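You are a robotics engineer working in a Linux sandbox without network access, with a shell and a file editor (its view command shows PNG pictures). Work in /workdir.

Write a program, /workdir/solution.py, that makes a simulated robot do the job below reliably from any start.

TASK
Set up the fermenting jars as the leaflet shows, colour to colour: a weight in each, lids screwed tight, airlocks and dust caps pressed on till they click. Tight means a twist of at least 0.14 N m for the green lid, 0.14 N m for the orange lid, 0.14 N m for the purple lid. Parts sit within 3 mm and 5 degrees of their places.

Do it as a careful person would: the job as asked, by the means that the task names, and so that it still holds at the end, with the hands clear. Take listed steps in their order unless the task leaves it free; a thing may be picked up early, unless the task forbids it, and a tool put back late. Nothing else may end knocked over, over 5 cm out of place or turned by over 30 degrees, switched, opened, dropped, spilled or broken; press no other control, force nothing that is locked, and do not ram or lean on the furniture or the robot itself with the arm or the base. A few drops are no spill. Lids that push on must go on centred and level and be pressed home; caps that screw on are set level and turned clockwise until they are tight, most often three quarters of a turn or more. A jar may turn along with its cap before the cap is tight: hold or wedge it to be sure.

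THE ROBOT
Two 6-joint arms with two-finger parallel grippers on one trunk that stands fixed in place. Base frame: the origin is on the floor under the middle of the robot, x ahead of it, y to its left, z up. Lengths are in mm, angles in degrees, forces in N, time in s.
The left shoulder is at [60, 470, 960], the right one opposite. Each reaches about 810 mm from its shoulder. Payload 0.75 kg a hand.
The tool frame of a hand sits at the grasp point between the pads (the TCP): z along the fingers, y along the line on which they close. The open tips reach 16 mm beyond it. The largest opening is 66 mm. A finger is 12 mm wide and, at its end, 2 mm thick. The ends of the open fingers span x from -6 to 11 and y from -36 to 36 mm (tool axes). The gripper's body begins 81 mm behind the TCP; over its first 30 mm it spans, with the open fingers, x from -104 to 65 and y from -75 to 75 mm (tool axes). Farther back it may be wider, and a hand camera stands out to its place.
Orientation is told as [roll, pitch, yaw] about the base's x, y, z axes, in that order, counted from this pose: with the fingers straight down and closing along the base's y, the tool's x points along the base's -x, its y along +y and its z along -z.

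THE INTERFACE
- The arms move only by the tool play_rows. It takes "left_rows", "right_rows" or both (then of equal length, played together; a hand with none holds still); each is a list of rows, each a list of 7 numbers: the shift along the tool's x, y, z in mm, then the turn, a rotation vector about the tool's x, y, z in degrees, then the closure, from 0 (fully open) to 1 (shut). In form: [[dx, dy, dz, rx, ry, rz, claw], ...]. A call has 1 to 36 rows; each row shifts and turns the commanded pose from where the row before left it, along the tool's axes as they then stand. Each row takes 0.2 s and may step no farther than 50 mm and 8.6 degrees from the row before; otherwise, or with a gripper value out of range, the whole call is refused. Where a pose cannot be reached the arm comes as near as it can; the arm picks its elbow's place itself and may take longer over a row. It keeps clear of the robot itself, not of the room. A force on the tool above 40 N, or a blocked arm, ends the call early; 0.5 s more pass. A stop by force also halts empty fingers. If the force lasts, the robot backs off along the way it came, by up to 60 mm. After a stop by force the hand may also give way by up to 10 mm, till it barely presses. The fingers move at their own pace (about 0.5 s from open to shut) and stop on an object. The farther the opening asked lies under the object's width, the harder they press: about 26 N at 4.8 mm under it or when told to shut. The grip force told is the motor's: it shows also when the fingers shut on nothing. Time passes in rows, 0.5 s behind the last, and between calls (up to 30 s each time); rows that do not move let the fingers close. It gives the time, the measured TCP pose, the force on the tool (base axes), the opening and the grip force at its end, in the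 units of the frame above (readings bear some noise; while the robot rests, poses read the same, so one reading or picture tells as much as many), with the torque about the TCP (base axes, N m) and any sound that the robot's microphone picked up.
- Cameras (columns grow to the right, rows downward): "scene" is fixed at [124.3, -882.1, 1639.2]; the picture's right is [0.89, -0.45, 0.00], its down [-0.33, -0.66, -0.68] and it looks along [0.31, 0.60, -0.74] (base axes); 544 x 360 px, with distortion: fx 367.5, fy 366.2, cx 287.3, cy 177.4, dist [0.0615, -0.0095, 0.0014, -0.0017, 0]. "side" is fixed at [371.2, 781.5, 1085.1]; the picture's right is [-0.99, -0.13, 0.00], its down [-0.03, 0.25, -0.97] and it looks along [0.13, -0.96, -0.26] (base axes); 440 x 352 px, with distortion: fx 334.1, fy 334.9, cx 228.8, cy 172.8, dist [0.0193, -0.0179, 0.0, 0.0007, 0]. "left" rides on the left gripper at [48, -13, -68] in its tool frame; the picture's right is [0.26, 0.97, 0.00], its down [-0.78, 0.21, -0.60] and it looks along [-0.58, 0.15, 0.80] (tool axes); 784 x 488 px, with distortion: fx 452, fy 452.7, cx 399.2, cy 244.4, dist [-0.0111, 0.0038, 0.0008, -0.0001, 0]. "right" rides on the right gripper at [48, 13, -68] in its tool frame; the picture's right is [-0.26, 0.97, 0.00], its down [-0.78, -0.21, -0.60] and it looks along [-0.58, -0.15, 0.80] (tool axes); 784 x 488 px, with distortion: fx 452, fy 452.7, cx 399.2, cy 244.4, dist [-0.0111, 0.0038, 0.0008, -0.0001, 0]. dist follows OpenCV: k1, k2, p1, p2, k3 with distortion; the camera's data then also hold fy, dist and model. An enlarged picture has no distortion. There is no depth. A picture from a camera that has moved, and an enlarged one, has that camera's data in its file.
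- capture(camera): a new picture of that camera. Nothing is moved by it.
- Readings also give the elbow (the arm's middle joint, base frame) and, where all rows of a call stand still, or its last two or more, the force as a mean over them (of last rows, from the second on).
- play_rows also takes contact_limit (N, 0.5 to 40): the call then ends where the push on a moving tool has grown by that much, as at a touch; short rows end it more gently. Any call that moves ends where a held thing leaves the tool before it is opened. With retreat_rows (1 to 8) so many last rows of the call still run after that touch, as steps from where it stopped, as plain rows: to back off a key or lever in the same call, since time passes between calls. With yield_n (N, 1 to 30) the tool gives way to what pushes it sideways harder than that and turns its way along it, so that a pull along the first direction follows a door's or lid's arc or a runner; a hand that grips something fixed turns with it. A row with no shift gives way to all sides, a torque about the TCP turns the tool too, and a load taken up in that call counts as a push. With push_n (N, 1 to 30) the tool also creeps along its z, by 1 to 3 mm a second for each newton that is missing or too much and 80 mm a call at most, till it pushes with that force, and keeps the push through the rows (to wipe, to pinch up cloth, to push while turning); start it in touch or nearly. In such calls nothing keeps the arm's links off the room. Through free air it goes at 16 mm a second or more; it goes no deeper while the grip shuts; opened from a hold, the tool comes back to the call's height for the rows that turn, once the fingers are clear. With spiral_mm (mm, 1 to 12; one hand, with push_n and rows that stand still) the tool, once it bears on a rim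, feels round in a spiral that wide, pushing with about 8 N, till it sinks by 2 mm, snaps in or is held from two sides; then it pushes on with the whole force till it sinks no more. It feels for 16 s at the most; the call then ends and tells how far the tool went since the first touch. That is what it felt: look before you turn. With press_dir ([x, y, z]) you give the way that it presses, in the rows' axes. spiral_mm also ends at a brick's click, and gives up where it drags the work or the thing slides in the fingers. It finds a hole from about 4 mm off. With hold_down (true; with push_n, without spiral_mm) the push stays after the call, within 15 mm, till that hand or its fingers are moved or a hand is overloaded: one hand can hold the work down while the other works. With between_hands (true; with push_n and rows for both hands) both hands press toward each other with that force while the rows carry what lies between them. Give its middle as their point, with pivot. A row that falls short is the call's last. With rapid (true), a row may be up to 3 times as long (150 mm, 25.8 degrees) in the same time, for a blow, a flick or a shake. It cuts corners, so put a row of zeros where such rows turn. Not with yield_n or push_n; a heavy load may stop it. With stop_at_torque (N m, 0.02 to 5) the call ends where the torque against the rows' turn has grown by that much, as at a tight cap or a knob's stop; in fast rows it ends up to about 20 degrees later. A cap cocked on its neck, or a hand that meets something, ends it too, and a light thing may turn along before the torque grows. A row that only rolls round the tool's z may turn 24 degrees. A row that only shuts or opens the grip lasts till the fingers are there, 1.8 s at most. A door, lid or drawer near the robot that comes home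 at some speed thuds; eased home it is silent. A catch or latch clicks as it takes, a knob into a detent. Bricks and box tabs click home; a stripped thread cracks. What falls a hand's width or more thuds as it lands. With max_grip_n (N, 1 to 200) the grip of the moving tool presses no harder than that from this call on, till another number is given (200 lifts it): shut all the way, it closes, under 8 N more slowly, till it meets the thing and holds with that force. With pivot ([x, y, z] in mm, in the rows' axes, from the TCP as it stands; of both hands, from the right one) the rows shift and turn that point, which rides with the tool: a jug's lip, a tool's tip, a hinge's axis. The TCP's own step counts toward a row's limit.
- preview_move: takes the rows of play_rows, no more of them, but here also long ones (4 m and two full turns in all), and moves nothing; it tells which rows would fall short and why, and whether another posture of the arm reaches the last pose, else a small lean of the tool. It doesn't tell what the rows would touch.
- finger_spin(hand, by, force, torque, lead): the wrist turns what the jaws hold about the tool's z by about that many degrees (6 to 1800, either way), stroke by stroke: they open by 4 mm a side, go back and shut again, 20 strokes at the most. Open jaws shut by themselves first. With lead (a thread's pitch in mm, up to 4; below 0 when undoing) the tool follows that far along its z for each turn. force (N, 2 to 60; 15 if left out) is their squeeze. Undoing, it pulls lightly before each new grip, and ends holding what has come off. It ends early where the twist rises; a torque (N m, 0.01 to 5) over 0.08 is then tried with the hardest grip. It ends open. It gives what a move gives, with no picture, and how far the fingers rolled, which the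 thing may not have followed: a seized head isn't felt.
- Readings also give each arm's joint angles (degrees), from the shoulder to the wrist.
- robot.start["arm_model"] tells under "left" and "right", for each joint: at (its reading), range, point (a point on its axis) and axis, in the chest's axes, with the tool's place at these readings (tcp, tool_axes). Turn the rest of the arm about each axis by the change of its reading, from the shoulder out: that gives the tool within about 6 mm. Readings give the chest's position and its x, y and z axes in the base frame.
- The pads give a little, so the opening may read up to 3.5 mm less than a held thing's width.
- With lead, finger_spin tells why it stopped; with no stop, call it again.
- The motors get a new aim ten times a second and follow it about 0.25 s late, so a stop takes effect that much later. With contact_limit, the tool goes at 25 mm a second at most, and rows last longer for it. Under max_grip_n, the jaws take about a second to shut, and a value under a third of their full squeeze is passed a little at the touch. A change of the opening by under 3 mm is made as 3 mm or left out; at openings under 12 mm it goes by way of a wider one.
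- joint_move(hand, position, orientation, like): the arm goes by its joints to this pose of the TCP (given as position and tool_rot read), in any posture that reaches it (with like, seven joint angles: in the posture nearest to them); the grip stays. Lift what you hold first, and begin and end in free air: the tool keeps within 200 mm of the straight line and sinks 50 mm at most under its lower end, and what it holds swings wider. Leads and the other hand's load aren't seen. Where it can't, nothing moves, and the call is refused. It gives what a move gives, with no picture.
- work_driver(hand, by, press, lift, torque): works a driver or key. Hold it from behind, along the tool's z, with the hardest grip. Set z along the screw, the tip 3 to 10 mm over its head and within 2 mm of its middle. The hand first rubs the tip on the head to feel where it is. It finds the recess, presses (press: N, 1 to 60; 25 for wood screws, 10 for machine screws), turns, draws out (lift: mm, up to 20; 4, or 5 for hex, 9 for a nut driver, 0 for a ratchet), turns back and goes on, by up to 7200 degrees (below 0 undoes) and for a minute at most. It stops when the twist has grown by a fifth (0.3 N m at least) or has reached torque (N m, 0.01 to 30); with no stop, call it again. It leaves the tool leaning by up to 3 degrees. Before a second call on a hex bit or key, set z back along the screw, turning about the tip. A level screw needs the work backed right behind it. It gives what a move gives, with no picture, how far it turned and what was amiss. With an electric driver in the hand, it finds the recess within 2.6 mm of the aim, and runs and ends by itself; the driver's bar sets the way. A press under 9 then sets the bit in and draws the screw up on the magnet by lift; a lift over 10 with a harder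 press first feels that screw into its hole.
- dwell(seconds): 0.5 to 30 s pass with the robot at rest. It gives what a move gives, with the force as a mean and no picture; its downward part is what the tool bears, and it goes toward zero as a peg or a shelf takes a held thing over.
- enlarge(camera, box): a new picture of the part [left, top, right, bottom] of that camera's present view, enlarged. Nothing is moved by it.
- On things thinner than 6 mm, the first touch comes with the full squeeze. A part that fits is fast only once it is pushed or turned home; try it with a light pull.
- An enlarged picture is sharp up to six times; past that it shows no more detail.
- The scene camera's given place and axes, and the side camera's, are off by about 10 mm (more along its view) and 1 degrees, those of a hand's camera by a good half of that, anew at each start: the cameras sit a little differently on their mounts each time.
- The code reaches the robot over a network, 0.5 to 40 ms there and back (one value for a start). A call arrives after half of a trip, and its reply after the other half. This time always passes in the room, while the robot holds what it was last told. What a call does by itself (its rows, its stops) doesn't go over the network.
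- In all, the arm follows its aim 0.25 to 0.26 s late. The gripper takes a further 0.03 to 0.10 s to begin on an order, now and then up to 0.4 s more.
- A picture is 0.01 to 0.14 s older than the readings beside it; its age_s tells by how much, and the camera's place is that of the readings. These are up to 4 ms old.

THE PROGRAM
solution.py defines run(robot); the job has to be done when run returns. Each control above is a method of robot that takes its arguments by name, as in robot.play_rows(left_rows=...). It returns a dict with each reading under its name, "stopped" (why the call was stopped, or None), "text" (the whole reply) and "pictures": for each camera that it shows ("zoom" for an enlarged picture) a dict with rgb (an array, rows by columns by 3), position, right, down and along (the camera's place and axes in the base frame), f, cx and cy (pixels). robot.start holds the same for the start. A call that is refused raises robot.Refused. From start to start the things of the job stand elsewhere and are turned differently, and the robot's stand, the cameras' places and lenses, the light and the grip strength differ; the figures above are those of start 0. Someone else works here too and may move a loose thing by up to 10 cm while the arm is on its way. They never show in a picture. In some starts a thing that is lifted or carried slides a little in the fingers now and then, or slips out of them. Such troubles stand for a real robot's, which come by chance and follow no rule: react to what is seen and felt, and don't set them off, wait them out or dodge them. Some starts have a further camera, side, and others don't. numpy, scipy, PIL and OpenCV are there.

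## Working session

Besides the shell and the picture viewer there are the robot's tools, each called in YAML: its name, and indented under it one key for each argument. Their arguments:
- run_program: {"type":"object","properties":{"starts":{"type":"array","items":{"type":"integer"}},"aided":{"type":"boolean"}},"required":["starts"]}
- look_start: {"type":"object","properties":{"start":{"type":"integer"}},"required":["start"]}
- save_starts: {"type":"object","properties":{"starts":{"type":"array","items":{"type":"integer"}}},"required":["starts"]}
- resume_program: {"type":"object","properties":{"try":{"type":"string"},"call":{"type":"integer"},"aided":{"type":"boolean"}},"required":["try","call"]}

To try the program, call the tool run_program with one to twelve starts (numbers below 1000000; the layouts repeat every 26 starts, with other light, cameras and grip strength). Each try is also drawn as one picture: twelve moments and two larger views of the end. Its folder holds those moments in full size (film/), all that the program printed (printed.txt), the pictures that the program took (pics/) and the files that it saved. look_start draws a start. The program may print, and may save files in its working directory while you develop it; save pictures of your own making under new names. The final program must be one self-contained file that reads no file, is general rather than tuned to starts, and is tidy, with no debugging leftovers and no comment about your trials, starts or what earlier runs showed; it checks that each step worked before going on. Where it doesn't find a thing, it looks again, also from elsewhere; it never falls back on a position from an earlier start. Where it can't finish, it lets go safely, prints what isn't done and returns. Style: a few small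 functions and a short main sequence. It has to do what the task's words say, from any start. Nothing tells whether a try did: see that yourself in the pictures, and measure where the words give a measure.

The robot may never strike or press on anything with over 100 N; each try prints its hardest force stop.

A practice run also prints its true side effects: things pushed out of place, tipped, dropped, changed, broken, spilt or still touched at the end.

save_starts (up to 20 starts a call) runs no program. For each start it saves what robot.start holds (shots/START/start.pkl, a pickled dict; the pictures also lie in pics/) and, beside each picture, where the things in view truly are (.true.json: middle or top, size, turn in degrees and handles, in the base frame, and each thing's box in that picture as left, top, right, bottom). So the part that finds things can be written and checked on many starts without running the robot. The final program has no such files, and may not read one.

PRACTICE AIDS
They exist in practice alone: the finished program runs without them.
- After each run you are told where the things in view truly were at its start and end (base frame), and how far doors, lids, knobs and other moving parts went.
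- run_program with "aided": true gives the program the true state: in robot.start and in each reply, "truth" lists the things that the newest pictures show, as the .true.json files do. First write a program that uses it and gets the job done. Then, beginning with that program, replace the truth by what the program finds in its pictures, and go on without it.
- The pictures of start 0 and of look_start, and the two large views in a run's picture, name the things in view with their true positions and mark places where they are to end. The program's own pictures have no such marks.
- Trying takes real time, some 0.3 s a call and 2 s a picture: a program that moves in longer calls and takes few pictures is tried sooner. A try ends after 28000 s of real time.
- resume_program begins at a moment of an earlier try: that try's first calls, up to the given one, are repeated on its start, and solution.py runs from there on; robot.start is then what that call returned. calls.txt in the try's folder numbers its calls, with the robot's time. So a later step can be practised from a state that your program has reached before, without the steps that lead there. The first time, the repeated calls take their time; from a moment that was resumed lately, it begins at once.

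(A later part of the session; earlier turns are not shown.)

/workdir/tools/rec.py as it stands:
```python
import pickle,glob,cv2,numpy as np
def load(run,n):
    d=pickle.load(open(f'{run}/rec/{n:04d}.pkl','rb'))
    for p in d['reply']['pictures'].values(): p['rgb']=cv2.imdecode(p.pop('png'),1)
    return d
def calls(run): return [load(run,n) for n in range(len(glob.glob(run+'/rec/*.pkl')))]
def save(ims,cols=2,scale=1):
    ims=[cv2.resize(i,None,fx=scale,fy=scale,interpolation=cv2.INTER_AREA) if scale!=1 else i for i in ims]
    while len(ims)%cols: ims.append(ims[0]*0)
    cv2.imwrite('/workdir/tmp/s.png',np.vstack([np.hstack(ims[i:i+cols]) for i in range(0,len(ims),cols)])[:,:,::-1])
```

```bash
cd /workdir && wc -l src/* && cat mk.sh
```

```text
   92 src/a_geometry.py
  197 src/b_arm.py
  202 src/c_things.py
  276 src/d_vision.py
  134 src/e_bench.py
  339 src/f_steps.py
   14 src/g_main.py
  110 src/rec.py
 1364 total
#!/bin/bash
# ./mk.sh final | dev [folder call [steps]]
cd /workdir; cat src/[a-g]_*.py > solution.py
if [ "$1" != final ]; then
  if [ -n "$2" ]; then echo "RESUME, STEPS = ('$2', $3), ${4:-99}" >> solution.py; else echo "RESUME = None" >> solution.py; fi
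  cat src/rec.py >> solution.py
fi
python3 -m py_compile solution.py && wc -l solution.py
```

```bash
cd /workdir && cat src/a_geometry.py src/b_arm.py
```

```text
"""Sets up three fermenting jars as their leaflet shows.

The hand cameras find the parts and, in the same pictures, the errors of the arms. The lids have
to be turned by a hand that points straight down, which the arms can't do where the holder
stands; so the empty holder is brought near, filled step by step and slid back to its place.
Lengths are in mm, angles in degrees, forces in N.
"""
from dataclasses import dataclass, replace
from itertools import islice, product

import cv2
import numpy as np
from scipy.spatial.transform import Rotation

TABLE = 740.0
UP = np.array([0.0, 0.0, 1.0])
FINGERS_DOWN = np.diag([-1.0, 1.0, -1.0])


class Trouble(Exception):
    """A step did not go as it should."""


# ---------------------------------------------------------------- geometry

def rot(vector):
    return cv2.Rodrigues(np.radians(np.array(vector, float)))[0]


def frame(point=(0, 0, 0), turn=np.eye(3)):
    pose = np.eye(4)
    pose[:3, :3], pose[:3, 3] = turn, point
    return pose


def upright(point, yaw=0.0):
    return frame(point, rot(UP * yaw))


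def yaw_of(pose):
    return np.degrees(np.arctan2(pose[1, 0], pose[0, 0]))


def inv(pose):
    return frame(-pose[:3, :3].T @ pose[:3, 3], pose[:3, :3].T)


def apply(pose, points):
    return points @ pose[:3, :3].T + pose[:3, 3]


def shifted(pose, shift):
    return frame(pose[:3, 3] + shift, pose[:3, :3])


def raised(pose, by):
    return shifted(pose, UP * by)


def backed(pose, by):
    """A tool pose drawn back along its fingers."""
    return shifted(pose, -by * pose[:3, 2])


def nudged(pose, step):
    """The pose shifted by step[:3] and turned about its own origin by step[3:]."""
    return frame(pose[:3, 3] + step[:3], rot(step[3:]) @ pose[:3, :3])


def difference(a, b):
    """The step that nudges pose b onto pose a."""
    return np.r_[a[:3, 3] - b[:3, 3], np.degrees(cv2.Rodrigues(a[:3, :3] @ b[:3, :3].T)[0].ravel())]


def attitude(azimuth, tilt):
    """Axes of a hand whose fingers are tilted from the vertical to point toward the azimuth."""
    return rot(UP * azimuth) @ rot([0, -tilt, 0]) @ FINGERS_DOWN


def norm(vector):
    return np.linalg.norm(vector, axis=-1)


def solve(misfit, weights, x, sigma, scale):
    """One robust Gauss-Newton step on misfit(x); sigma holds x near zero, misfits far over scale count little."""
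    prior, start, step = np.array(sigma, float) ** -2, misfit(x), np.zeros(len(x))
    slopes = np.array([misfit(x + 1e-3 * axis) - start for axis in np.eye(len(x))]) / 1e-3
    for _ in range(4):
        weighted = slopes * weights / (1 + ((start + step @ slopes) / scale) ** 2) / max(scale / 2, 0.5) ** 2
        step = -np.linalg.solve(weighted @ slopes.T + np.diag(prior), weighted @ start + prior * x)
    return x + step


# ---------------------------------------------------------------- arms

LINKS = [(0, 0, 0), (0, 0, 0), (59.55, 0, 300), (0, 0, 200), (0, 0, 100), (0, 0, 104.7)]
JOINT_RANGE = np.array([(-170, -100, 12, -110, 9, -170), (170, 70, 172, 110, 121, 170)])   # as far as it is used
STIFFNESS = np.radians([43, 250, 227, 78, 80, 10.4])     # N m per degree
FRICTION = np.array([0.29, 0.63, 0.42, 0.1, 0.08, 0.33])  # degrees by which a moving joint trails
JOINT_STEP = np.array([3.5, 4, 5, 7, 6, 8])              # degrees per row
WRIST = 199.7                                            # from the wrist's middle to the TCP
WIDEST = 66.0
FINGER = np.array([[(x, y, z) for x in xs for y in ys] for z, xs, ys in   # cross-sections, y from the pad outward
                   [(16, (-2.4, 7.4), (0, 2.1)), (-14, (-13, 13.6), (3, 15)), (-28, (-18, 19), (4, 19)), (-42, (-24, 29), (5, 27)),
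                    (-55, (-27, 29), (5, 28))]])


class Arm:
    """One arm, commanded in joint angles so that sag, friction and pushes can be allowed for."""

    def __init__(self, robot, side):
        self.robot, self.side = robot, side
        self.sign = sign = -1 if side == "left" else 1
        self.shoulder = frame([60, -470 * sign, 960])
        self.axes = np.array([(0, 0, sign), (0, 1, 0), (0, 1, 0)] + [(0, 0, sign), (0, 1, 0), (0, 0, sign)], float)
        camera_axes = [[-0.256 * sign, 0.9667, 0], [-0.7757, -0.2055 * sign, -0.5967], [-0.5768, -0.1527 * sign, 0.8024]]
        self.mount = frame([47.55, 12.46 * sign, -68.07], Rotation.from_matrix(camera_axes).as_matrix().T)
        self.optics = robot.start["pictures"][side]
        self.errors = np.zeros(18)   # of the joints' zeros, the shoulder's pose and the camera's mount
        self.closure, self.load, self.heard = 0.0, 0.0, ""
        self.held = None             # the thing in the fingers
        self.took = None             # the tool pose at which that was taken
        self.read(robot.start)
        self.command = self.q

    def chain(self, q):
        poses = [np.eye(4)]
        for link, axis, angle in zip(LINKS, self.axes, q):
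            poses.append(poses[-1] @ frame(link, rot(axis * angle)))
        return poses[1:] + [poses[-1] @ frame([0, 0, 95])]

    def jacobian(self, q):
        chain = self.chain(q)
        axes = np.array([pose[:3, :3] @ axis for pose, axis in zip(chain, self.axes)])
        levers = np.array([chain[-1][:3, 3] - pose[:3, 3] for pose in chain[:-1]]) / 1000
        return np.hstack([np.cross(axes, levers), axes]).T

    def tool(self, q, errors=None):
        """Where the tool truly is at these joint readings."""
        errors = self.errors if errors is None else errors
        return nudged(self.shoulder, errors[6:12]) @ self.chain(q + errors[:6])[-1]

    def lens(self, errors=None):
        """The hand camera's pose in the tool frame."""
        return nudged(np.eye(4), (self.errors if errors is None else errors)[12:]) @ self.mount

    @property
    def pose(self):
        return self.tool(self.q)

    def bearing(self, point):
        return np.degrees(np.arctan2(point[1] - self.shoulder[1, 3], point[0] - self.shoulder[0, 3]))

    def joints(self, pose, near=None, reach=596):
        """The joint readings at this tool pose, or None where the arm can't take it."""
        pose = inv(nudged(self.shoulder, self.errors[6:12])) @ pose
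        wrist = pose[:3, 3] - WRIST * pose[:3, 2]
        upper, fore, crank = 305.85, 300.0, 11.227
        if not 170 < norm(wrist) < reach:
            return None
        bend = np.arccos((wrist @ wrist - upper ** 2 - fore ** 2) / (2 * upper * fore))
        swing = np.degrees(np.arctan2(wrist[1], wrist[0]))
        pitch = np.degrees(np.arctan2(norm(wrist[:2]), wrist[2])
                           - np.arctan2(fore * np.sin(bend), upper + fore * np.cos(bend)))
        hand = (rot(UP * swing) @ rot([0, pitch + np.degrees(bend), 0])).T @ pose[:3, :3]
        wrist_angles = np.degrees([self.sign * np.arctan2(hand[1, 2], hand[0, 2]), np.arccos(np.clip(hand[2, 2], -1, 1)),
                                   self.sign * np.arctan2(hand[2, 1], -hand[2, 0])])
        q = np.r_[self.sign * swing, pitch - crank, np.degrees(bend) + crank, wrist_angles] - self.errors[:6]
        if near is not None:
            q[5] = near[5] + (q[5] - near[5] + 180) % 360 - 180
        return q if (q > JOINT_RANGE[0]).all() and (q < JOINT_RANGE[1]).all() else None

    def read(self, reply):
        """Takes the readings over; the tool's pose refines the more coarsely told joint angles."""
        side = self.side
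        q = np.delete(reply[side + "_joint angles"], 2)
        axes = Rotation.from_euler("xyz", reply[side + "_tool_rot"], degrees=True).as_matrix() @ FINGERS_DOWN
        rest = difference(frame(reply[side + "_position"], axes), self.shoulder @ self.chain(q)[-1])
        slopes = self.jacobian(q) * np.repeat([np.radians(1000), 1], 3)[:, None]
        self.q = q + np.linalg.solve(slopes.T @ slopes + np.eye(6), slopes.T @ rest)
        self.gap, self.twist = reply[side + "_finger_gap"], reply[side + "_moment"][2]
        self.heard += str(reply.get("heard") or "")

    def sag(self, q):
        """Degrees by which the arm's own weight bends each joint."""
        chain = self.chain(q)
        at = [pose[:3, 3] for pose in chain]
        weights = [(2, 0.2 * at[1] + 0.8 * at[2], 6.4), (3, (at[2] + at[3]) / 2, 1.5), (4, (at[3] + at[4]) / 2, 1.9),
                   (6, apply(chain[-1], np.array([-10, 0, -105])), 5.3)]
        levers = [sum((centre - at[joint]) * weight for link, centre, weight in weights if link > joint) for joint in range(6)]
        axes = [pose[:3, :3] @ axis for pose, axis in zip(chain, self.axes)]
        return (np.cross(levers, UP) * axes).sum(1) / 1000 / STIFFNESS

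    def aim(self, q, heading, force):
        """The command that brings the joints to q, moving by heading, with the tool exerting force."""
        push = self.jacobian(q)[:3].T @ (np.array(force, float) + UP * self.load) / STIFFNESS
        return q + self.sag(q) + FRICTION * np.tanh(heading / 0.2) + push

    def jump(self, q):
        """A move by the joints through free air, after which the command is known exactly."""
        command = self.aim(q, q - self.q, (0, 0, 0))
        pose = self.shoulder @ self.chain(command)[-1]
        angles = Rotation.from_matrix(pose[:3, :3] @ FINGERS_DOWN).as_euler("xyz", degrees=True)
        self.read(self.robot.joint_move(hand=self.side, position=pose[:3, 3].tolist(), orientation=angles.tolist(),
                                        like=np.insert(command, 2, 0).tolist()))
        self.command = command

    def play(self, commands):
        """Plays the joint commands as rows; raises Trouble where the robot ends a call early."""
        poses = [self.chain(q)[-1] for q in [self.command, *commands]]
        rows = [[*difference(inv(a) @ b, np.eye(4)).tolist(), self.closure] for a, b in zip(poses, poses[1:])]
        self.command = commands[-1]
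        for first in range(0, len(rows), 36):
            reply = self.robot.play_rows(**{self.side + "_rows": rows[first:first + 36]})
            self.read(reply)
            if reply["stopped"] or "approached as far" in reply["text"]:
                self.command = self.q + self.sag(self.q)
                raise Trouble(f"the {self.side} arm was stopped: {reply['stopped'] or 'out of reach'}")

    def follow(self, path, force=(0, 0, 0), rest=2):
        """Moves through the joint angles of the path, about one a row."""
        path = np.array(path)
        headings = np.diff([self.q, *path], axis=0)
        headings[-1] = path[-1] - (path[-5] if len(path) > 4 else self.q)
        commands = [self.command]
        for q, heading in zip(path, headings):
            last, command = commands[-1], self.aim(q, heading, force)
            step = difference(self.chain(command)[-1], self.chain(last)[-1])
            parts = int(max(norm(step[:3]) / 45, norm(step[3:]) / 8.2, np.abs(command - last).max() / 8)) + 1
            commands += list(np.linspace(last, command, parts + 1)[1:])
        self.play(commands[1:] + [commands[-1]] * rest)

    def line(self, start, goal, step=25):
        """The eased straight path from the joint angles start to the pose goal, or None."""
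        begin = self.tool(start)
        way = difference(goal, begin)
        count = int(max(norm(way[:3]) / step, norm(way[3:]) / min(6, step / 3))) + 1
        path = [start]
        for part in eased(count):
            path.append(self.joints(nudged(begin, way * part), path[-1], reach=603))
            if path[-1] is None or np.abs(path[-1] - path[-2]).max() > 25:
                return None
        return path[1:]

    def ascent(self, start, height):
        """The path from the joint angles start up to a height, drawn in where the reach ends; or None."""
        begin, path = self.tool(start), [start]
        rise = max(0, height - begin[2, 3])
        for part in eased(int(np.ceil(rise / 25))):
            pose = shifted(begin, UP * rise * part)
            wrist = (backed(pose, WRIST) - nudged(self.shoulder, self.errors[6:12]))[:3, 3]
            inward = min(0, np.sqrt(599 ** 2 - wrist[2] ** 2) / norm(wrist[:2]) - 1) * wrist * (1, 1, 0)
            path.append(self.joints(shifted(pose, inward), path[-1], reach=603))
            if path[-1] is None:
                return None
        return path

    def move(self, goal, step=25, force=(0, 0, 0)):
        path = self.line(self.q, goal, step)
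        if path is None:
            raise Trouble(f"the {self.side} arm can't take a straight way")
        self.follow(path, force)

    def rise(self, by):
        self.follow(self.ascent(self.q, self.pose[2, 3] + by) or [self.q])

    def settle(self, goal, within=1.0):
        """Corrects a sideways miss of the goal."""
        for _ in range(4):
            if norm((self.pose - goal)[:2, 3]) > within:
                self.move(goal)

    def grip(self, opening):
        if self.closure != 1 - opening / WIDEST:
            self.closure = 1 - opening / WIDEST
            self.play([self.command] * 3)


def eased(count):
    """Fractions of a way that start and end gently."""
    if count < 3:
        return np.arange(1, count + 1) / count
    return (1 - np.cos(np.linspace(0, np.pi, int(count * 1.4) + 1)[1:])) / 2


def swing(start, goal):
    """The eased path that is straight in the joints."""
    return [start + (goal - start) * part for part in eased(int(np.max(np.abs(goal - start) / JOINT_STEP)) + 1)]
```

```bash
cd /workdir && cat src/c_things.py src/d_vision.py
```

```text
# ---------------------------------------------------------------- the things and their outlines
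#
# An outline is an array with a row for each point on a visible edge: the point, the edge's
# tangent, the direction out of the surface, the mix of red, green and blue that drops in that
# direction, and the edge's role.

COLOURS = ("green", "orange", "purple")   # in the order of the holder's wells
HUES = {"green": (62, 160), "orange": (4, 44), "purple": (245, 345)}
TINT = {"green": (-0.5, 1, -0.5), "orange": (0.6, 0, -0.6), "purple": (0.5, -1, 0.5), "white": (0.6, 0.2, -0.1)}
LIGHT, WOOD = np.full(3, 1 / 3), (1, 0, -1)
FAINT, PLAIN, PAINTED = 0, 1, 2   # may not show; must show; must show, with the thing's colour inside
WELL_PITCH, HOLDER_HALF = 95.0, np.array([150, 47.5])


def edges(points, *columns):
    vectors = [np.broadcast_to(column, points.shape) for column in columns[:3]]
    return np.column_stack([points, *vectors, np.full(len(points), columns[3])])


def arc(eye, radius, z, part, signal, role=PLAIN, count=20, centre=(0, 0)):
    """The near or far part of a level circle as seen from the eye, or all of it."""
    toward = eye[:2] - centre
    half = np.arccos(min(radius / norm(toward), 1))
    low, high = {"near": (0.12 - half, half - 0.12), "far": (half + 0.12, 2 * np.pi - half - 0.12), "all": (0, 2 * np.pi)}[part]
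    count = max(0, int(count * (high - low) / np.pi))
    angles = np.arctan2(toward[1], toward[0]) + low + (high - low) * (np.arange(count) + 0.5) / max(count, 1)
    out = np.column_stack([np.cos(angles), np.sin(angles), 0 * angles])
    return edges(out * radius + [*centre, z], out[:, [1, 0, 2]] * [-1, 1, 0], out, signal, role)


def straight(a, b, out, signal, role=PLAIN, count=12):
    return edges(np.linspace(a, b, 2 * count + 1)[1::2], np.subtract(b, a), out, signal, role)


def flanks(eye, radius, low, high, signal, role=PLAIN, count=3):
    """The two side lines of an upright cylinder."""
    count *= bool(norm(eye[:2]) > 1.3 * radius)
    angles = np.arctan2(eye[1], eye[0]) + np.arccos(min(radius / norm(eye[:2]), 1)) * np.array([-1, 1])
    outs = np.column_stack([np.cos(angles), np.sin(angles), 0 * angles])
    return np.vstack([straight(out * radius + UP * low, out * radius + UP * high, out, signal, role, count) for out in outs])


def drum(eye, radius, low, high, signal, role=PLAIN, count=20, chamfer=0.0):
    steep = eye[2] - high > norm(eye[:2])
    top = (radius, high - chamfer) if steep else (radius - chamfer, high)
    return np.vstack([arc(eye, *top, "far", signal, role, count), arc(eye, radius, low, "near", signal, role, count),
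                      flanks(eye, radius, low, high - chamfer, signal, role, count // 7)])


def hidden(points, eye, centre, radius, low, high):
    """Which points an upright cylinder hides from the eye."""
    ray = eye - points
    rise = np.where(np.abs(ray[:, 2]) < 1e-6, 1e-6, ray[:, 2])
    enter, leave = np.sort([(low - points[:, 2]) / rise, (high - points[:, 2]) / rise], axis=0).clip(0, 1)
    nearest = np.clip(((centre - points[:, :2]) * ray[:, :2]).sum(1) / norm(ray[:, :2]) ** 2, enter, leave)
    return (leave > enter) & (norm(points[:, :2] + nearest[:, None] * ray[:, :2] - centre) < radius)


def holder_outline(eye, colour):
    rings = [(TINT["green"], PLAIN), ((1.5, -1.95, 0.45), FAINT), (TINT["purple"], PLAIN)]
    parts = [arc(eye, 37.3, 30, "all", *ring, 14, (WELL_PITCH * (n - 1), 0)) for n, ring in enumerate(rings)]
    for axis, side in product((0, 1), (-1, 1)):
        out, along = np.eye(3)[axis] * side, np.eye(3)[1 - axis] * (HOLDER_HALF[1 - axis] - 3)
        middle = out * HOLDER_HALF[axis] + UP * (30 if eye @ out < HOLDER_HALF[axis] else 0)
        parts.append(straight(middle - along, middle + along, out, WOOD, PLAIN if middle[2] else FAINT, 8 + 12 * axis))
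    return np.vstack(parts)


def jar_outline(eye, colour):
    food = {"green": (0.3, 0.7, -1), "orange": TINT["orange"], "purple": (1, -1, 0)}[colour]
    band = np.array({"green": (-1, 0.8, 0), "orange": TINT["orange"], "purple": (-0.3, -0.5, 1)}[colour])
    parts = [flanks(eye, 26.6, 5, 42, food, PLAIN, 5), arc(eye, 26.6, 4.6, "near", food, PLAIN, 14),
             arc(eye, 26.6, 82, "far", food, PLAIN if norm(eye) < 300 else FAINT, 14),
             arc(eye, 26.6, 82, "near", (0, 0.3, 0.5), FAINT, 14), flanks(eye, 30.2, 55.8, 70, band, PAINTED, 4)]
    if colour != "orange":
        parts += [arc(eye, 30.2, 55.8, "near", band, PAINTED), arc(eye, 30.2, 70, "near", -band)]
    return np.vstack(parts)


def weight_outline(eye, colour):
    disc = drum(eye, 21, 0, 7, TINT[colour], PAINTED, chamfer=1.2)
    return disc[~hidden(disc[:, :3], eye, 0, 9, 7, 28)]


def lid_outline(eye, colour):
    rim = np.vstack([drum(eye, 30, 0, 16.2, TINT[colour], PAINTED), arc(eye, 30, 16.2, "near", 0.7 * LIGHT, FAINT)])
    grommet = drum(eye, 11.3, 16.2, 28, np.negative(TINT[colour]), PLAIN, 14)
    return np.vstack([rim[~hidden(rim[:, :3], eye, 0, 13, 16, 29.5)], grommet])


def airlock_outline(eye, colour):
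    tint = np.array((1, -1, 0) if colour == "orange" else TINT[colour])
    return np.vstack([arc(eye, 15.7, 15.6, "near", tint, PAINTED, 16), flanks(eye, 15.7, 15.6, 25.3, tint, PLAIN),
                      arc(eye, 15.7, 25.3, "near", -tint, PLAIN, 16), arc(eye, 15.7, 25.3, "far", tint, FAINT, 10),
                      arc(eye, 15.5, 72, "all", LIGHT, FAINT, 10), arc(eye, 13, 72, "all", -LIGHT, FAINT, 10)])


def cap_outline(eye, colour):
    return drum(eye, 19.5, 0, 18, TINT[colour], PAINTED, chamfer=1.5)


def fingers_outline(gap):
    lines = [((7.7, 2.7, 14.4), (12.3, 12.4, -8), (1, 0, 0)), ((5.6, 0, 15.92), (-0.6, 0, 15.92), (0, -1, 0)),
             ((-3.1, 0.2, 13.9), (-15.9, 3.76, -22), (-1, -1, 0))]
    return np.vstack([straight(*(np.array(line) + [(0, gap / 2, 0), (0, gap / 2, 0), (0, 0, 0)]) * (1, side, 1), -LIGHT)
                      for line in lines for side in (-1, 1)])


@dataclass(eq=False)
class Kind:
    name: str
    outline: callable
    radius: float
    height: float
    paint_z: float            # height of the middle of its coloured surface
    grip_z: float             # height of the pads above its foot
    width: float = 0.0        # the opening that reads when it is held
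    opening: float = WIDEST   # the opening to take it with
    weight: float = 0.0
    rest_z: float = TABLE     # where its foot is before it is taken
    side: str = "right"       # the arm that usually fits it
    tilts: tuple = (0,)       # tilts of the hand that suit it, the best first
    base: "Kind" = None       # what it goes on
    seat_z: float = 0.0       # height of its foot above the foot of that, when home
    travel: float = 0.0       # how far it goes down from the first touch till it is home

    @property
    def home_z(self):
        return self.base.home_z + self.seat_z if self.base else TABLE


HOLDER = Kind("holder", holder_outline, 47.5, 30, 30, grip_z=23, weight=6.5, tilts=(35, 40, 45, 30, 50))
JAR = Kind("jar", jar_outline, 30, 110, 63, grip_z=78, width=59, weight=3.3, side="left",
           tilts=(35, 40, 30, 45, 50), base=HOLDER, seat_z=6, travel=24)
WEIGHT = Kind("weight", weight_outline, 21, 26, 7, grip_z=19, width=13, opening=23, weight=0.4,
              tilts=(0, 10), base=JAR, seat_z=82, travel=28)
LID = Kind("lid", lid_outline, 30, 28, 14, grip_z=10, width=57.5, tilts=(0, 10, 20, 30), base=JAR, seat_z=97, travel=13)
AIRLOCK = Kind("airlock", airlock_outline, 16, 72, 21, grip_z=42, width=29, opening=48, rest_z=TABLE + 6,
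               tilts=(20, 25, 30, 35, 40, 45, 50, 54, 57, 60), base=LID, seat_z=14, travel=14)
CAP = Kind("dust cap", cap_outline, 19.5, 18, 15, grip_z=12, width=37, opening=58, side="left",
           tilts=(20, 25, 30, 35, 40, 45, 50), base=AIRLOCK, seat_z=59, travel=13)


@dataclass(eq=False)
class Thing:
    kind: Kind
    colour: str
    on: object = None         # the thing or the arm that bears it, if not the table
    local: np.ndarray = None  # the pose of its foot on that, or in the base frame
    target: "Thing" = None    # what it belongs on
    origin: "Thing" = None    # itself as it stood when it was last taken
    done: bool = False

    def __str__(self):
        if self.kind is WEIGHT:
            return f"weight for the {self.target}"
        return self.kind.name if self.kind is HOLDER else f"{self.colour} {self.kind.name}"

    @property
    def pose(self):
        return self.local if self.on is None else self.on.pose @ self.local

    @property
    def at(self):
        return self.pose[:3, 3]

    @property
    def seat(self):
        """Where its foot belongs."""
        return self.seat_at(self.target.pose) if self.kind is JAR else self.target.at + UP * self.kind.seat_z

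    def seat_at(self, place):
        """Where its foot would belong with the holder at this place."""
        if self.kind is JAR:
            return apply(place, np.array([WELL_PITCH * (COLOURS.index(self.colour) - 1), 0, JAR.seat_z]))
        return self.target.seat_at(place) + UP * self.kind.seat_z

    def put(self, pose, on):
        self.on, self.local = on, pose if on is None else inv(on.pose) @ pose


@dataclass
class Block:
    """An obstacle: a rectangle with rounded sides that reaches from the table up to top."""
    pose: np.ndarray
    half: tuple
    radius: float
    top: float

    def distance(self, points):
        flat = np.abs((points[..., :2] - self.pose[:2, 3]) @ self.pose[:2, :2]) - self.half
        side, above = norm(flat.clip(0)) + flat.max(-1).clip(max=0) - self.radius, points[..., 2] - self.top
        return np.where((side > 0) & (above > 0), np.hypot(side, above), np.maximum(side, above))


def footprint(thing):
    top = thing.at[2] + thing.kind.height
    if thing.kind is HOLDER:
        return Block(thing.pose, HOLDER_HALF, 0, top)
    return Block(frame(thing.at), (0, 0), thing.kind.radius, top)


# ---------------------------------------------------------------- seeing

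WORK_AREA = np.array([(250, -640), (900, 420)])
GOOD = 0.7   # share of an outline that has to be found
ROUGHLY_THERE = np.array([30, 30, 25, 5, 5, 1e-3])
STANDING = np.array([12, 12, 0.7, 0.3, 0.3, 3])


@dataclass
class Match:
    """An outline fitted to a picture: the pose, and the edge pixels found for its points."""
    pose: np.ndarray
    quality: float
    points: np.ndarray = None
    pixels: np.ndarray = None
    normals: np.ndarray = None
    weights: np.ndarray = None


class Camera:
    """What a hand's camera would see at some joint angles."""

    def __init__(self, arm, q, gap):
        self.arm, self.q, self.gap, self.lens = arm, q, gap, arm.optics
        self.free = np.ones(self.lens["rgb"].shape[:2], np.uint8)
        for side, n in product((-1, 1), range(len(FINGER) - 1)):
            corners = (FINGER[n:n + 2].reshape(-1, 3) + (0, gap / 2, 0)) * (1, side, 1)
            hull = cv2.convexHull(np.int32(self.pixels(inv(arm.lens()), corners).clip(-3000, 3000)))
            cv2.fillPoly(self.free, [hull], 0)
            cv2.polylines(self.free, [hull], True, 0, 11)
        self.pose = arm.tool(q) @ arm.lens()

    def pixels(self, pose, points):
        """Where points appear that are given in a frame with this pose in the camera's."""
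        lens, points = self.lens, apply(pose, points)
        x, y = (points[..., n] / np.maximum(points[..., 2], 1) for n in (0, 1))
        k1, k2, p1, p2 = lens["dist"][:4]
        r2 = np.minimum(x * x + y * y, 3)
        radial = 1 + k1 * r2 + k2 * r2 * r2
        x, y = x * radial + 2 * p1 * x * y + p2 * (r2 + 2 * x * x), y * radial + p1 * (r2 + 2 * y * y) + 2 * p2 * x * y
        return np.stack([x * lens["f"] + lens["cx"], y * lens["fy"] + lens["cy"]], -1)

    def shows(self, pixels):
        return (sample(self.free, pixels) > 0) & (pixels > 3).all(-1) & (pixels < np.array(self.free.shape[::-1]) - 4).all(-1)

    def project(self, pose, outline):
        """The pixels of an outline's points and its outward normals in the picture."""
        pose, points = inv(self.pose) @ pose, outline[:, :3]
        pixels = self.pixels(pose, points)
        along, out = (self.pixels(pose, points + 1e-3 * outline[:, n:n + 3]) - pixels for n in (3, 6))
        normals = along[:, ::-1] * (-1, 1) / (norm(along)[:, None] + 1e-12)
        return pixels, normals * np.sign((normals * out).sum(1))[:, None]

    def visible(self, thing, pose, others):
        """The part of the thing's outline that nothing hides, and what share of the sure edges that is."""
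        eye = self.pose[:3, 3]
        outline = thing.kind.outline(apply(inv(pose), eye), thing.colour)
        if thing.kind is JAR and isinstance(thing.on, Thing):
            outline = outline[outline[:, 2] > 30]
        points = apply(pose, outline[:, :3])
        seen = self.shows(self.pixels(inv(self.pose), points))
        for other in others:
            if other is not thing and other is not thing.on and other.kind is not HOLDER:
                foot = other.at if other.on is not self.arm else apply(self.arm.tool(self.q), other.local[:3, 3])
                seen &= ~hidden(points, eye, foot[:2], other.kind.radius + 1.5, foot[2], foot[2] + other.kind.height + 1)
        sure = outline[:, 12] != FAINT
        return outline[seen], (seen & sure).sum() / max(sure.sum(), 1)


def sample(image, pixels):
    column, row = np.moveaxis(np.rint(pixels).astype(int), -1, 0)
    return image.reshape(-1, *image.shape[2:]).take(np.ravel_multi_index((row, column), image.shape[:2], mode="clip"), 0)


def paint_masks(rgb):
    """For each of the parts' colours, the pixels that may have it."""
    hue, saturation, value = np.moveaxis(cv2.cvtColor(rgb, cv2.COLOR_RGB2HSV), -1, 0)
    masks = {colour: (hue > low) & (hue < high) & (saturation > 0.2) & (value > 25) for colour, (low, high) in HUES.items()}
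    around = cv2.resize(cv2.medianBlur(np.uint8(value[::4, ::4]), 41), value.shape[::-1])
    masks["white"] = (saturation < 0.25) & (value > np.minimum(1.12 * around, 240))
    return masks


class View(Camera):
    """A picture from a hand's camera."""

    def __init__(self, arm, rgb=None):
        super().__init__(arm, arm.q, arm.gap)
        if rgb is None:
            rgb = arm.robot.capture(camera=arm.side)["pictures"][arm.side]["rgb"]
        self.rgb = cv2.GaussianBlur(np.float32(rgb), (0, 0), 0.8)
        self.paint = paint_masks(self.rgb)
        self.slopes = np.stack(np.gradient(cv2.GaussianBlur(self.rgb, (0, 0), 3)[::2, ::2], axis=(1, 0)), -1) / 2

    def find_edges(self, pose, outline, reach):
        """For each point, the strongest fitting edge within reach pixels across the outline."""
        pixels, normals = self.project(pose, outline)
        offsets = np.arange(-reach - 1.5, reach + 1.6, 0.5)
        probes = np.float32(pixels[:, None] + offsets[:, None] * normals[:, None])
        colours = cv2.remap(self.rgb, probes, None, cv2.INTER_LINEAR, borderMode=cv2.BORDER_REPLICATE)
        signal = (colours * outline[:, None, 9:12]).sum(2)
        drop, offsets = (signal[:, :-4] - signal[:, 4:]) / 2, offsets[2:-2]
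        best = (drop * (1 - 0.4 * np.abs(offsets) / reach))[:, 1:-1].argmax(1) + 1
        before, peak, after = (drop[np.arange(len(best)), best + n] for n in (-1, 0, 1))
        offset = offsets[best] + 0.5 * np.clip((before - after) / (2 * (before - 2 * peak + after) - 1e-9), -1, 1)
        return pixels + offset[:, None] * normals, normals, np.clip(peak / 2 - 0.7, 0, 1)

    def misfit(self, pose_in_camera, match):
        return ((self.pixels(pose_in_camera, match.points) - match.pixels) * match.normals).sum(1)

    def fit(self, thing, guess, sigma, others=(), reaches=(9, 5, 3, 2)):
        """Fits the thing's outline, moving it from the guess by about sigma along and about its own axes."""
        pivot, to_camera, step = frame(UP * thing.kind.grip_z), inv(self.pose), np.zeros(6)
        moved = lambda step: guess @ nudged(pivot, step) @ inv(pivot)
        zoom = max(1.0, 200 / norm(apply(to_camera @ guess, UP * thing.kind.paint_z)))
        for reach in np.round(zoom * np.array(reaches)):
            outline, _ = self.visible(thing, moved(step), others)
            if (outline[:, 12] != FAINT).sum() < 8:
                return Match(guess, 0.0)
            match = Match(None, 0.0, outline[:, :3], *self.find_edges(moved(step), outline, reach))
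            step = solve(lambda x: self.misfit(to_camera @ moved(x), match), match.weights, step, sigma, reach / 3)
        match.pose, role = moved(step), outline[:, 12]
        found = (np.abs(self.misfit(to_camera @ match.pose, match)) < 1.1 * zoom) & (match.weights > 0.1)
        if thing.colour in self.paint:
            found &= (role != PAINTED) | sample(self.paint[thing.colour], match.pixels - 3 * zoom * match.normals)
        match.quality = found[role != FAINT].mean()
        return match

    def seeds(self, thing):
        """Places on the table from which the thing would show its colour somewhere in the picture."""
        rows, columns = np.nonzero(cv2.erode(np.uint8(self.paint[thing.colour]) * self.free, np.ones((3, 3))))
        rays = np.column_stack([(columns - self.lens["cx"]) / self.lens["f"], (rows - self.lens["cy"]) / self.lens["fy"],
                                np.ones(len(rows))]) @ self.pose[:3, :3].T
        ranges = (thing.kind.rest_z + thing.kind.paint_z - self.pose[2, 3]) / np.minimum(rays[:, 2], -1e-3)
        spots = self.pose[:2, 3] + ranges[:, None] * rays[:, :2]
        spots = spots[(ranges * norm(rays) < 480) & (spots > WORK_AREA[0]).all(1) & (spots < WORK_AREA[1]).all(1)]
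        cells, counts = np.unique(spots // 40 @ (1, 1j), return_counts=True)
        return [(cell.real * 40 + 20, cell.imag * 40 + 20, thing.kind.rest_z) for cell in cells[counts > 30]]

    def best_near(self, thing, seed):
        """The score and pose at which the thing's outline best lies on the picture's edges, around a seed."""
        outline = thing.kind.outline(apply(inv(seed), self.pose[:3, 3]), thing.colour)
        outline = outline[outline[:, 12] != FAINT][::2]
        shifts = np.mgrid[-32:33:4, -32:33:4, :1].reshape(3, -1).T
        pixels = self.pixels(inv(self.pose), apply(seed, outline[:, :3]) + shifts[:, None])
        mixes = outline[:, 9:12, None] * self.project(seed, outline)[1][:, None]
        scores = np.clip(-np.einsum("spcd,pcd->sp", sample(self.slopes, pixels / 2), mixes) / 3, -0.5, 1) * self.shows(pixels)
        scores = scores.sum(1) / max(len(outline), 1) * (1.5 if thing.kind is HOLDER else 1)
        return scores.max(), shifted(seed, shifts[scores.argmax()])

    def detect(self, thing, sigma, others=()):
        """The poses, apart from the other things, at which a thing like this stands in the picture, the surest first."""
        blocks = [footprint(other) for other in others if other.on is None]
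        apart = lambda point, by: all(block.distance(np.array(point)) > by for block in blocks)
        seeds, yaws = [seed for seed in self.seeds(thing) if apart(seed, -10)], [0]
        if thing.kind is HOLDER:
            seeds, yaws = seeds[::3], range(-135, -44, 3)
        peaks = [self.best_near(thing, upright(seed, yaw)) for seed, yaw in product(seeds, yaws)]
        tried, matches = [], []
        for score, pose in sorted(peaks, key=lambda peak: -peak[0]):
            new = all(norm(pose[:2, 3] - other) > 12 for other in tried)
            if score > 0.35 and len(tried) < 5 and new and apart(pose[:3, 3], thing.kind.radius - 10):
                tried.append(pose[:2, 3])
                match = self.fit(thing, pose, sigma, reaches=(12, 8, 5, 3, 2))
                level = abs(match.pose[2, 3] - thing.kind.rest_z) < sigma[2] + 2
                if match.quality > GOOD and level and self.visible(thing, match.pose, ())[1] > enough(thing):
                    matches.append(match)
        return sorted(matches, key=lambda match: -match.quality)


def enough(thing):
    """The share of a thing's outline that has to be in view to go by it."""
    return 0.3 if thing.kind is HOLDER else 0.55


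def fit_mount(arm, views):
    """Finds where the camera truly sits on the hand from the open fingers' outline in its pictures."""
    view, outline = View(arm, np.mean([view.rgb for view in views], axis=0)), fingers_outline(views[0].gap)
    shifts = np.mgrid[-18:19:1.5, -13.5:14:1.5, -24:25:1.5].reshape(3, -1).T
    slopes = np.stack(np.gradient(cv2.GaussianBlur(view.rgb.mean(2), (0, 0), 5), axis=(1, 0)), -1)
    slopes = sample(slopes, view.pixels(inv(arm.mount), outline[:, :3] - shifts[:, None]))
    scores = np.tanh((slopes * view.project(arm.pose, outline)[1]).sum(2) / 3).sum(1)
    fits = []
    for shift in shifts[np.argsort(-scores)[:12]]:
        step = np.r_[shift, 0, 0, 0]
        for reach in (14, 7, 3, 2):
            match = Match(None, 0.0, outline[:, :3], *view.find_edges(view.pose @ inv(nudged(arm.mount, step)), outline, reach))
            misfit = lambda x: view.misfit(inv(nudged(arm.mount, x)), match)
            step = solve(misfit, match.weights, step, [7, 7, 8, 0.6, 0.6, 0.6], reach / 3)
        fits.append((match.weights @ np.exp(-misfit(step) ** 2), step))
    arm.mount = nudged(arm.mount, max(fits, key=lambda fit: fit[0])[1])
    for view in views:
        Camera.__init__(view, arm, view.q, view.gap)


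ARM_ERRORS = np.r_[1.5, 1, 1, 3, 3, 3, 5, 5, 5, 0.5, 0.5, 0.5, 0.4, 0.3, 0.3, 0.4, 0.4, 0.4]


def adjust(arms, sightings, scales):
    """Fits the arms' errors and the things' places to all sightings (view, thing, match) at once."""
    things = list(dict.fromkeys(thing for _, thing, _ in sightings))
    views = list(dict.fromkeys(view for view, _, _ in sightings))
    weights = np.concatenate([match.weights / 3 for _, _, match in sightings])
    sigma = np.r_[ARM_ERRORS, ARM_ERRORS, np.ravel([(50, 50, 5 if thing.kind is HOLDER else 1e-3) for thing in things])]

    def unpack(x):
        steps = x[36:].reshape(-1, 3)
        return (dict(zip(arms, x[:36].reshape(2, 18))),
                {thing: nudged(thing.pose, np.r_[step[:2], 0, 0, 0, step[2]]) for thing, step in zip(things, steps)})

    def misfit(x):
        errors, poses = unpack(x)
        to_camera = {view: inv(view.arm.tool(view.q, errors[view.arm]) @ view.arm.lens(errors[view.arm])) for view in views}
        return np.concatenate([view.misfit(to_camera[view] @ poses[thing], match) for view, thing, match in sightings])

    x = np.r_[arms[0].errors, arms[1].errors, np.zeros(3 * len(things))]
    for scale in scales:
        x = solve(misfit, weights, x, sigma, scale)
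    errors, poses = unpack(x)
    for arm in arms:
        arm.errors = errors[arm]
    for thing in things:
        thing.put(poses[thing], None)
    for view in views:
        view.pose = view.arm.tool(view.q) @ view.arm.lens()


def sightings_of(things, views, others):
    """All good fits of the things, at their known places, in the views."""
    in_view = [(view, thing) for view, thing in product(views, things)
               if norm(view.pose[:3, 3] - thing.at) < 480 and view.visible(thing, thing.pose, others)[1] > enough(thing)]
    fits = [(view, thing, view.fit(thing, thing.pose, STANDING, others)) for view, thing in in_view]
    return [fit for fit in fits if fit[2].quality > GOOD], len(fits)


def find(thing, views, others):
    """Puts the thing where the views agree best that it stands; tells whether there is such a place."""
    best, tried, others = 0.0, [], [other for other in others if other is not thing]
    for view in views:
        for match in view.detect(thing, STANDING, others):
            trial = Thing(thing.kind, thing.colour, None, match.pose)
            if all(norm(trial.at - spot) > 10 for spot in tried):
                tried.append(trial.at)
                good, count = sightings_of([trial], views, others)
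                support = sum(fit[2].quality for fit in good) - 0.4 * count
                if support > best:
                    best = support
                    thing.put(match.pose, None)
        if best > 1:
            break
    return best > 0


def calibrate(arms, things, views):
    """Finds the things and the arms' errors: roughly from the plainest things, then finely from all."""
    for arm in arms:
        fit_mount(arm, [view for view in views if view.arm is arm])
    sightings = []
    for thing in things:
        if thing.kind in (LID, CAP) or (thing.kind is JAR and thing.colour != "orange"):
            seen = [(view, thing, match) for view in views for match in view.detect(thing, ROUGHLY_THERE)[:1]]
            if seen:
                spots = np.array([match.pose[:2, 3] for _, _, match in seen])
                support = (norm(spots - spots[:, None]) < 70) @ [(match.quality - GOOD) ** 2 for _, _, match in seen]
                thing.put(frame([*spots[support.argmax()], TABLE]), None)
                sightings += [fit for fit, spot in zip(seen, spots) if norm(spot - thing.at[:2]) < 70]
    adjust(arms, sightings, (100, 40, 20, 10, 5, 3))
    for thing in things:
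        known = [other for other in things if other.local is not None]
        if thing.local is None or not sightings_of([thing], views, known)[0]:
            thing.local = None
            find(thing, views, known)
    known = [thing for thing in things if thing.local is not None]
    adjust(arms, sightings_of(known, views, known)[0], (8, 4, 2, 1.5))
```

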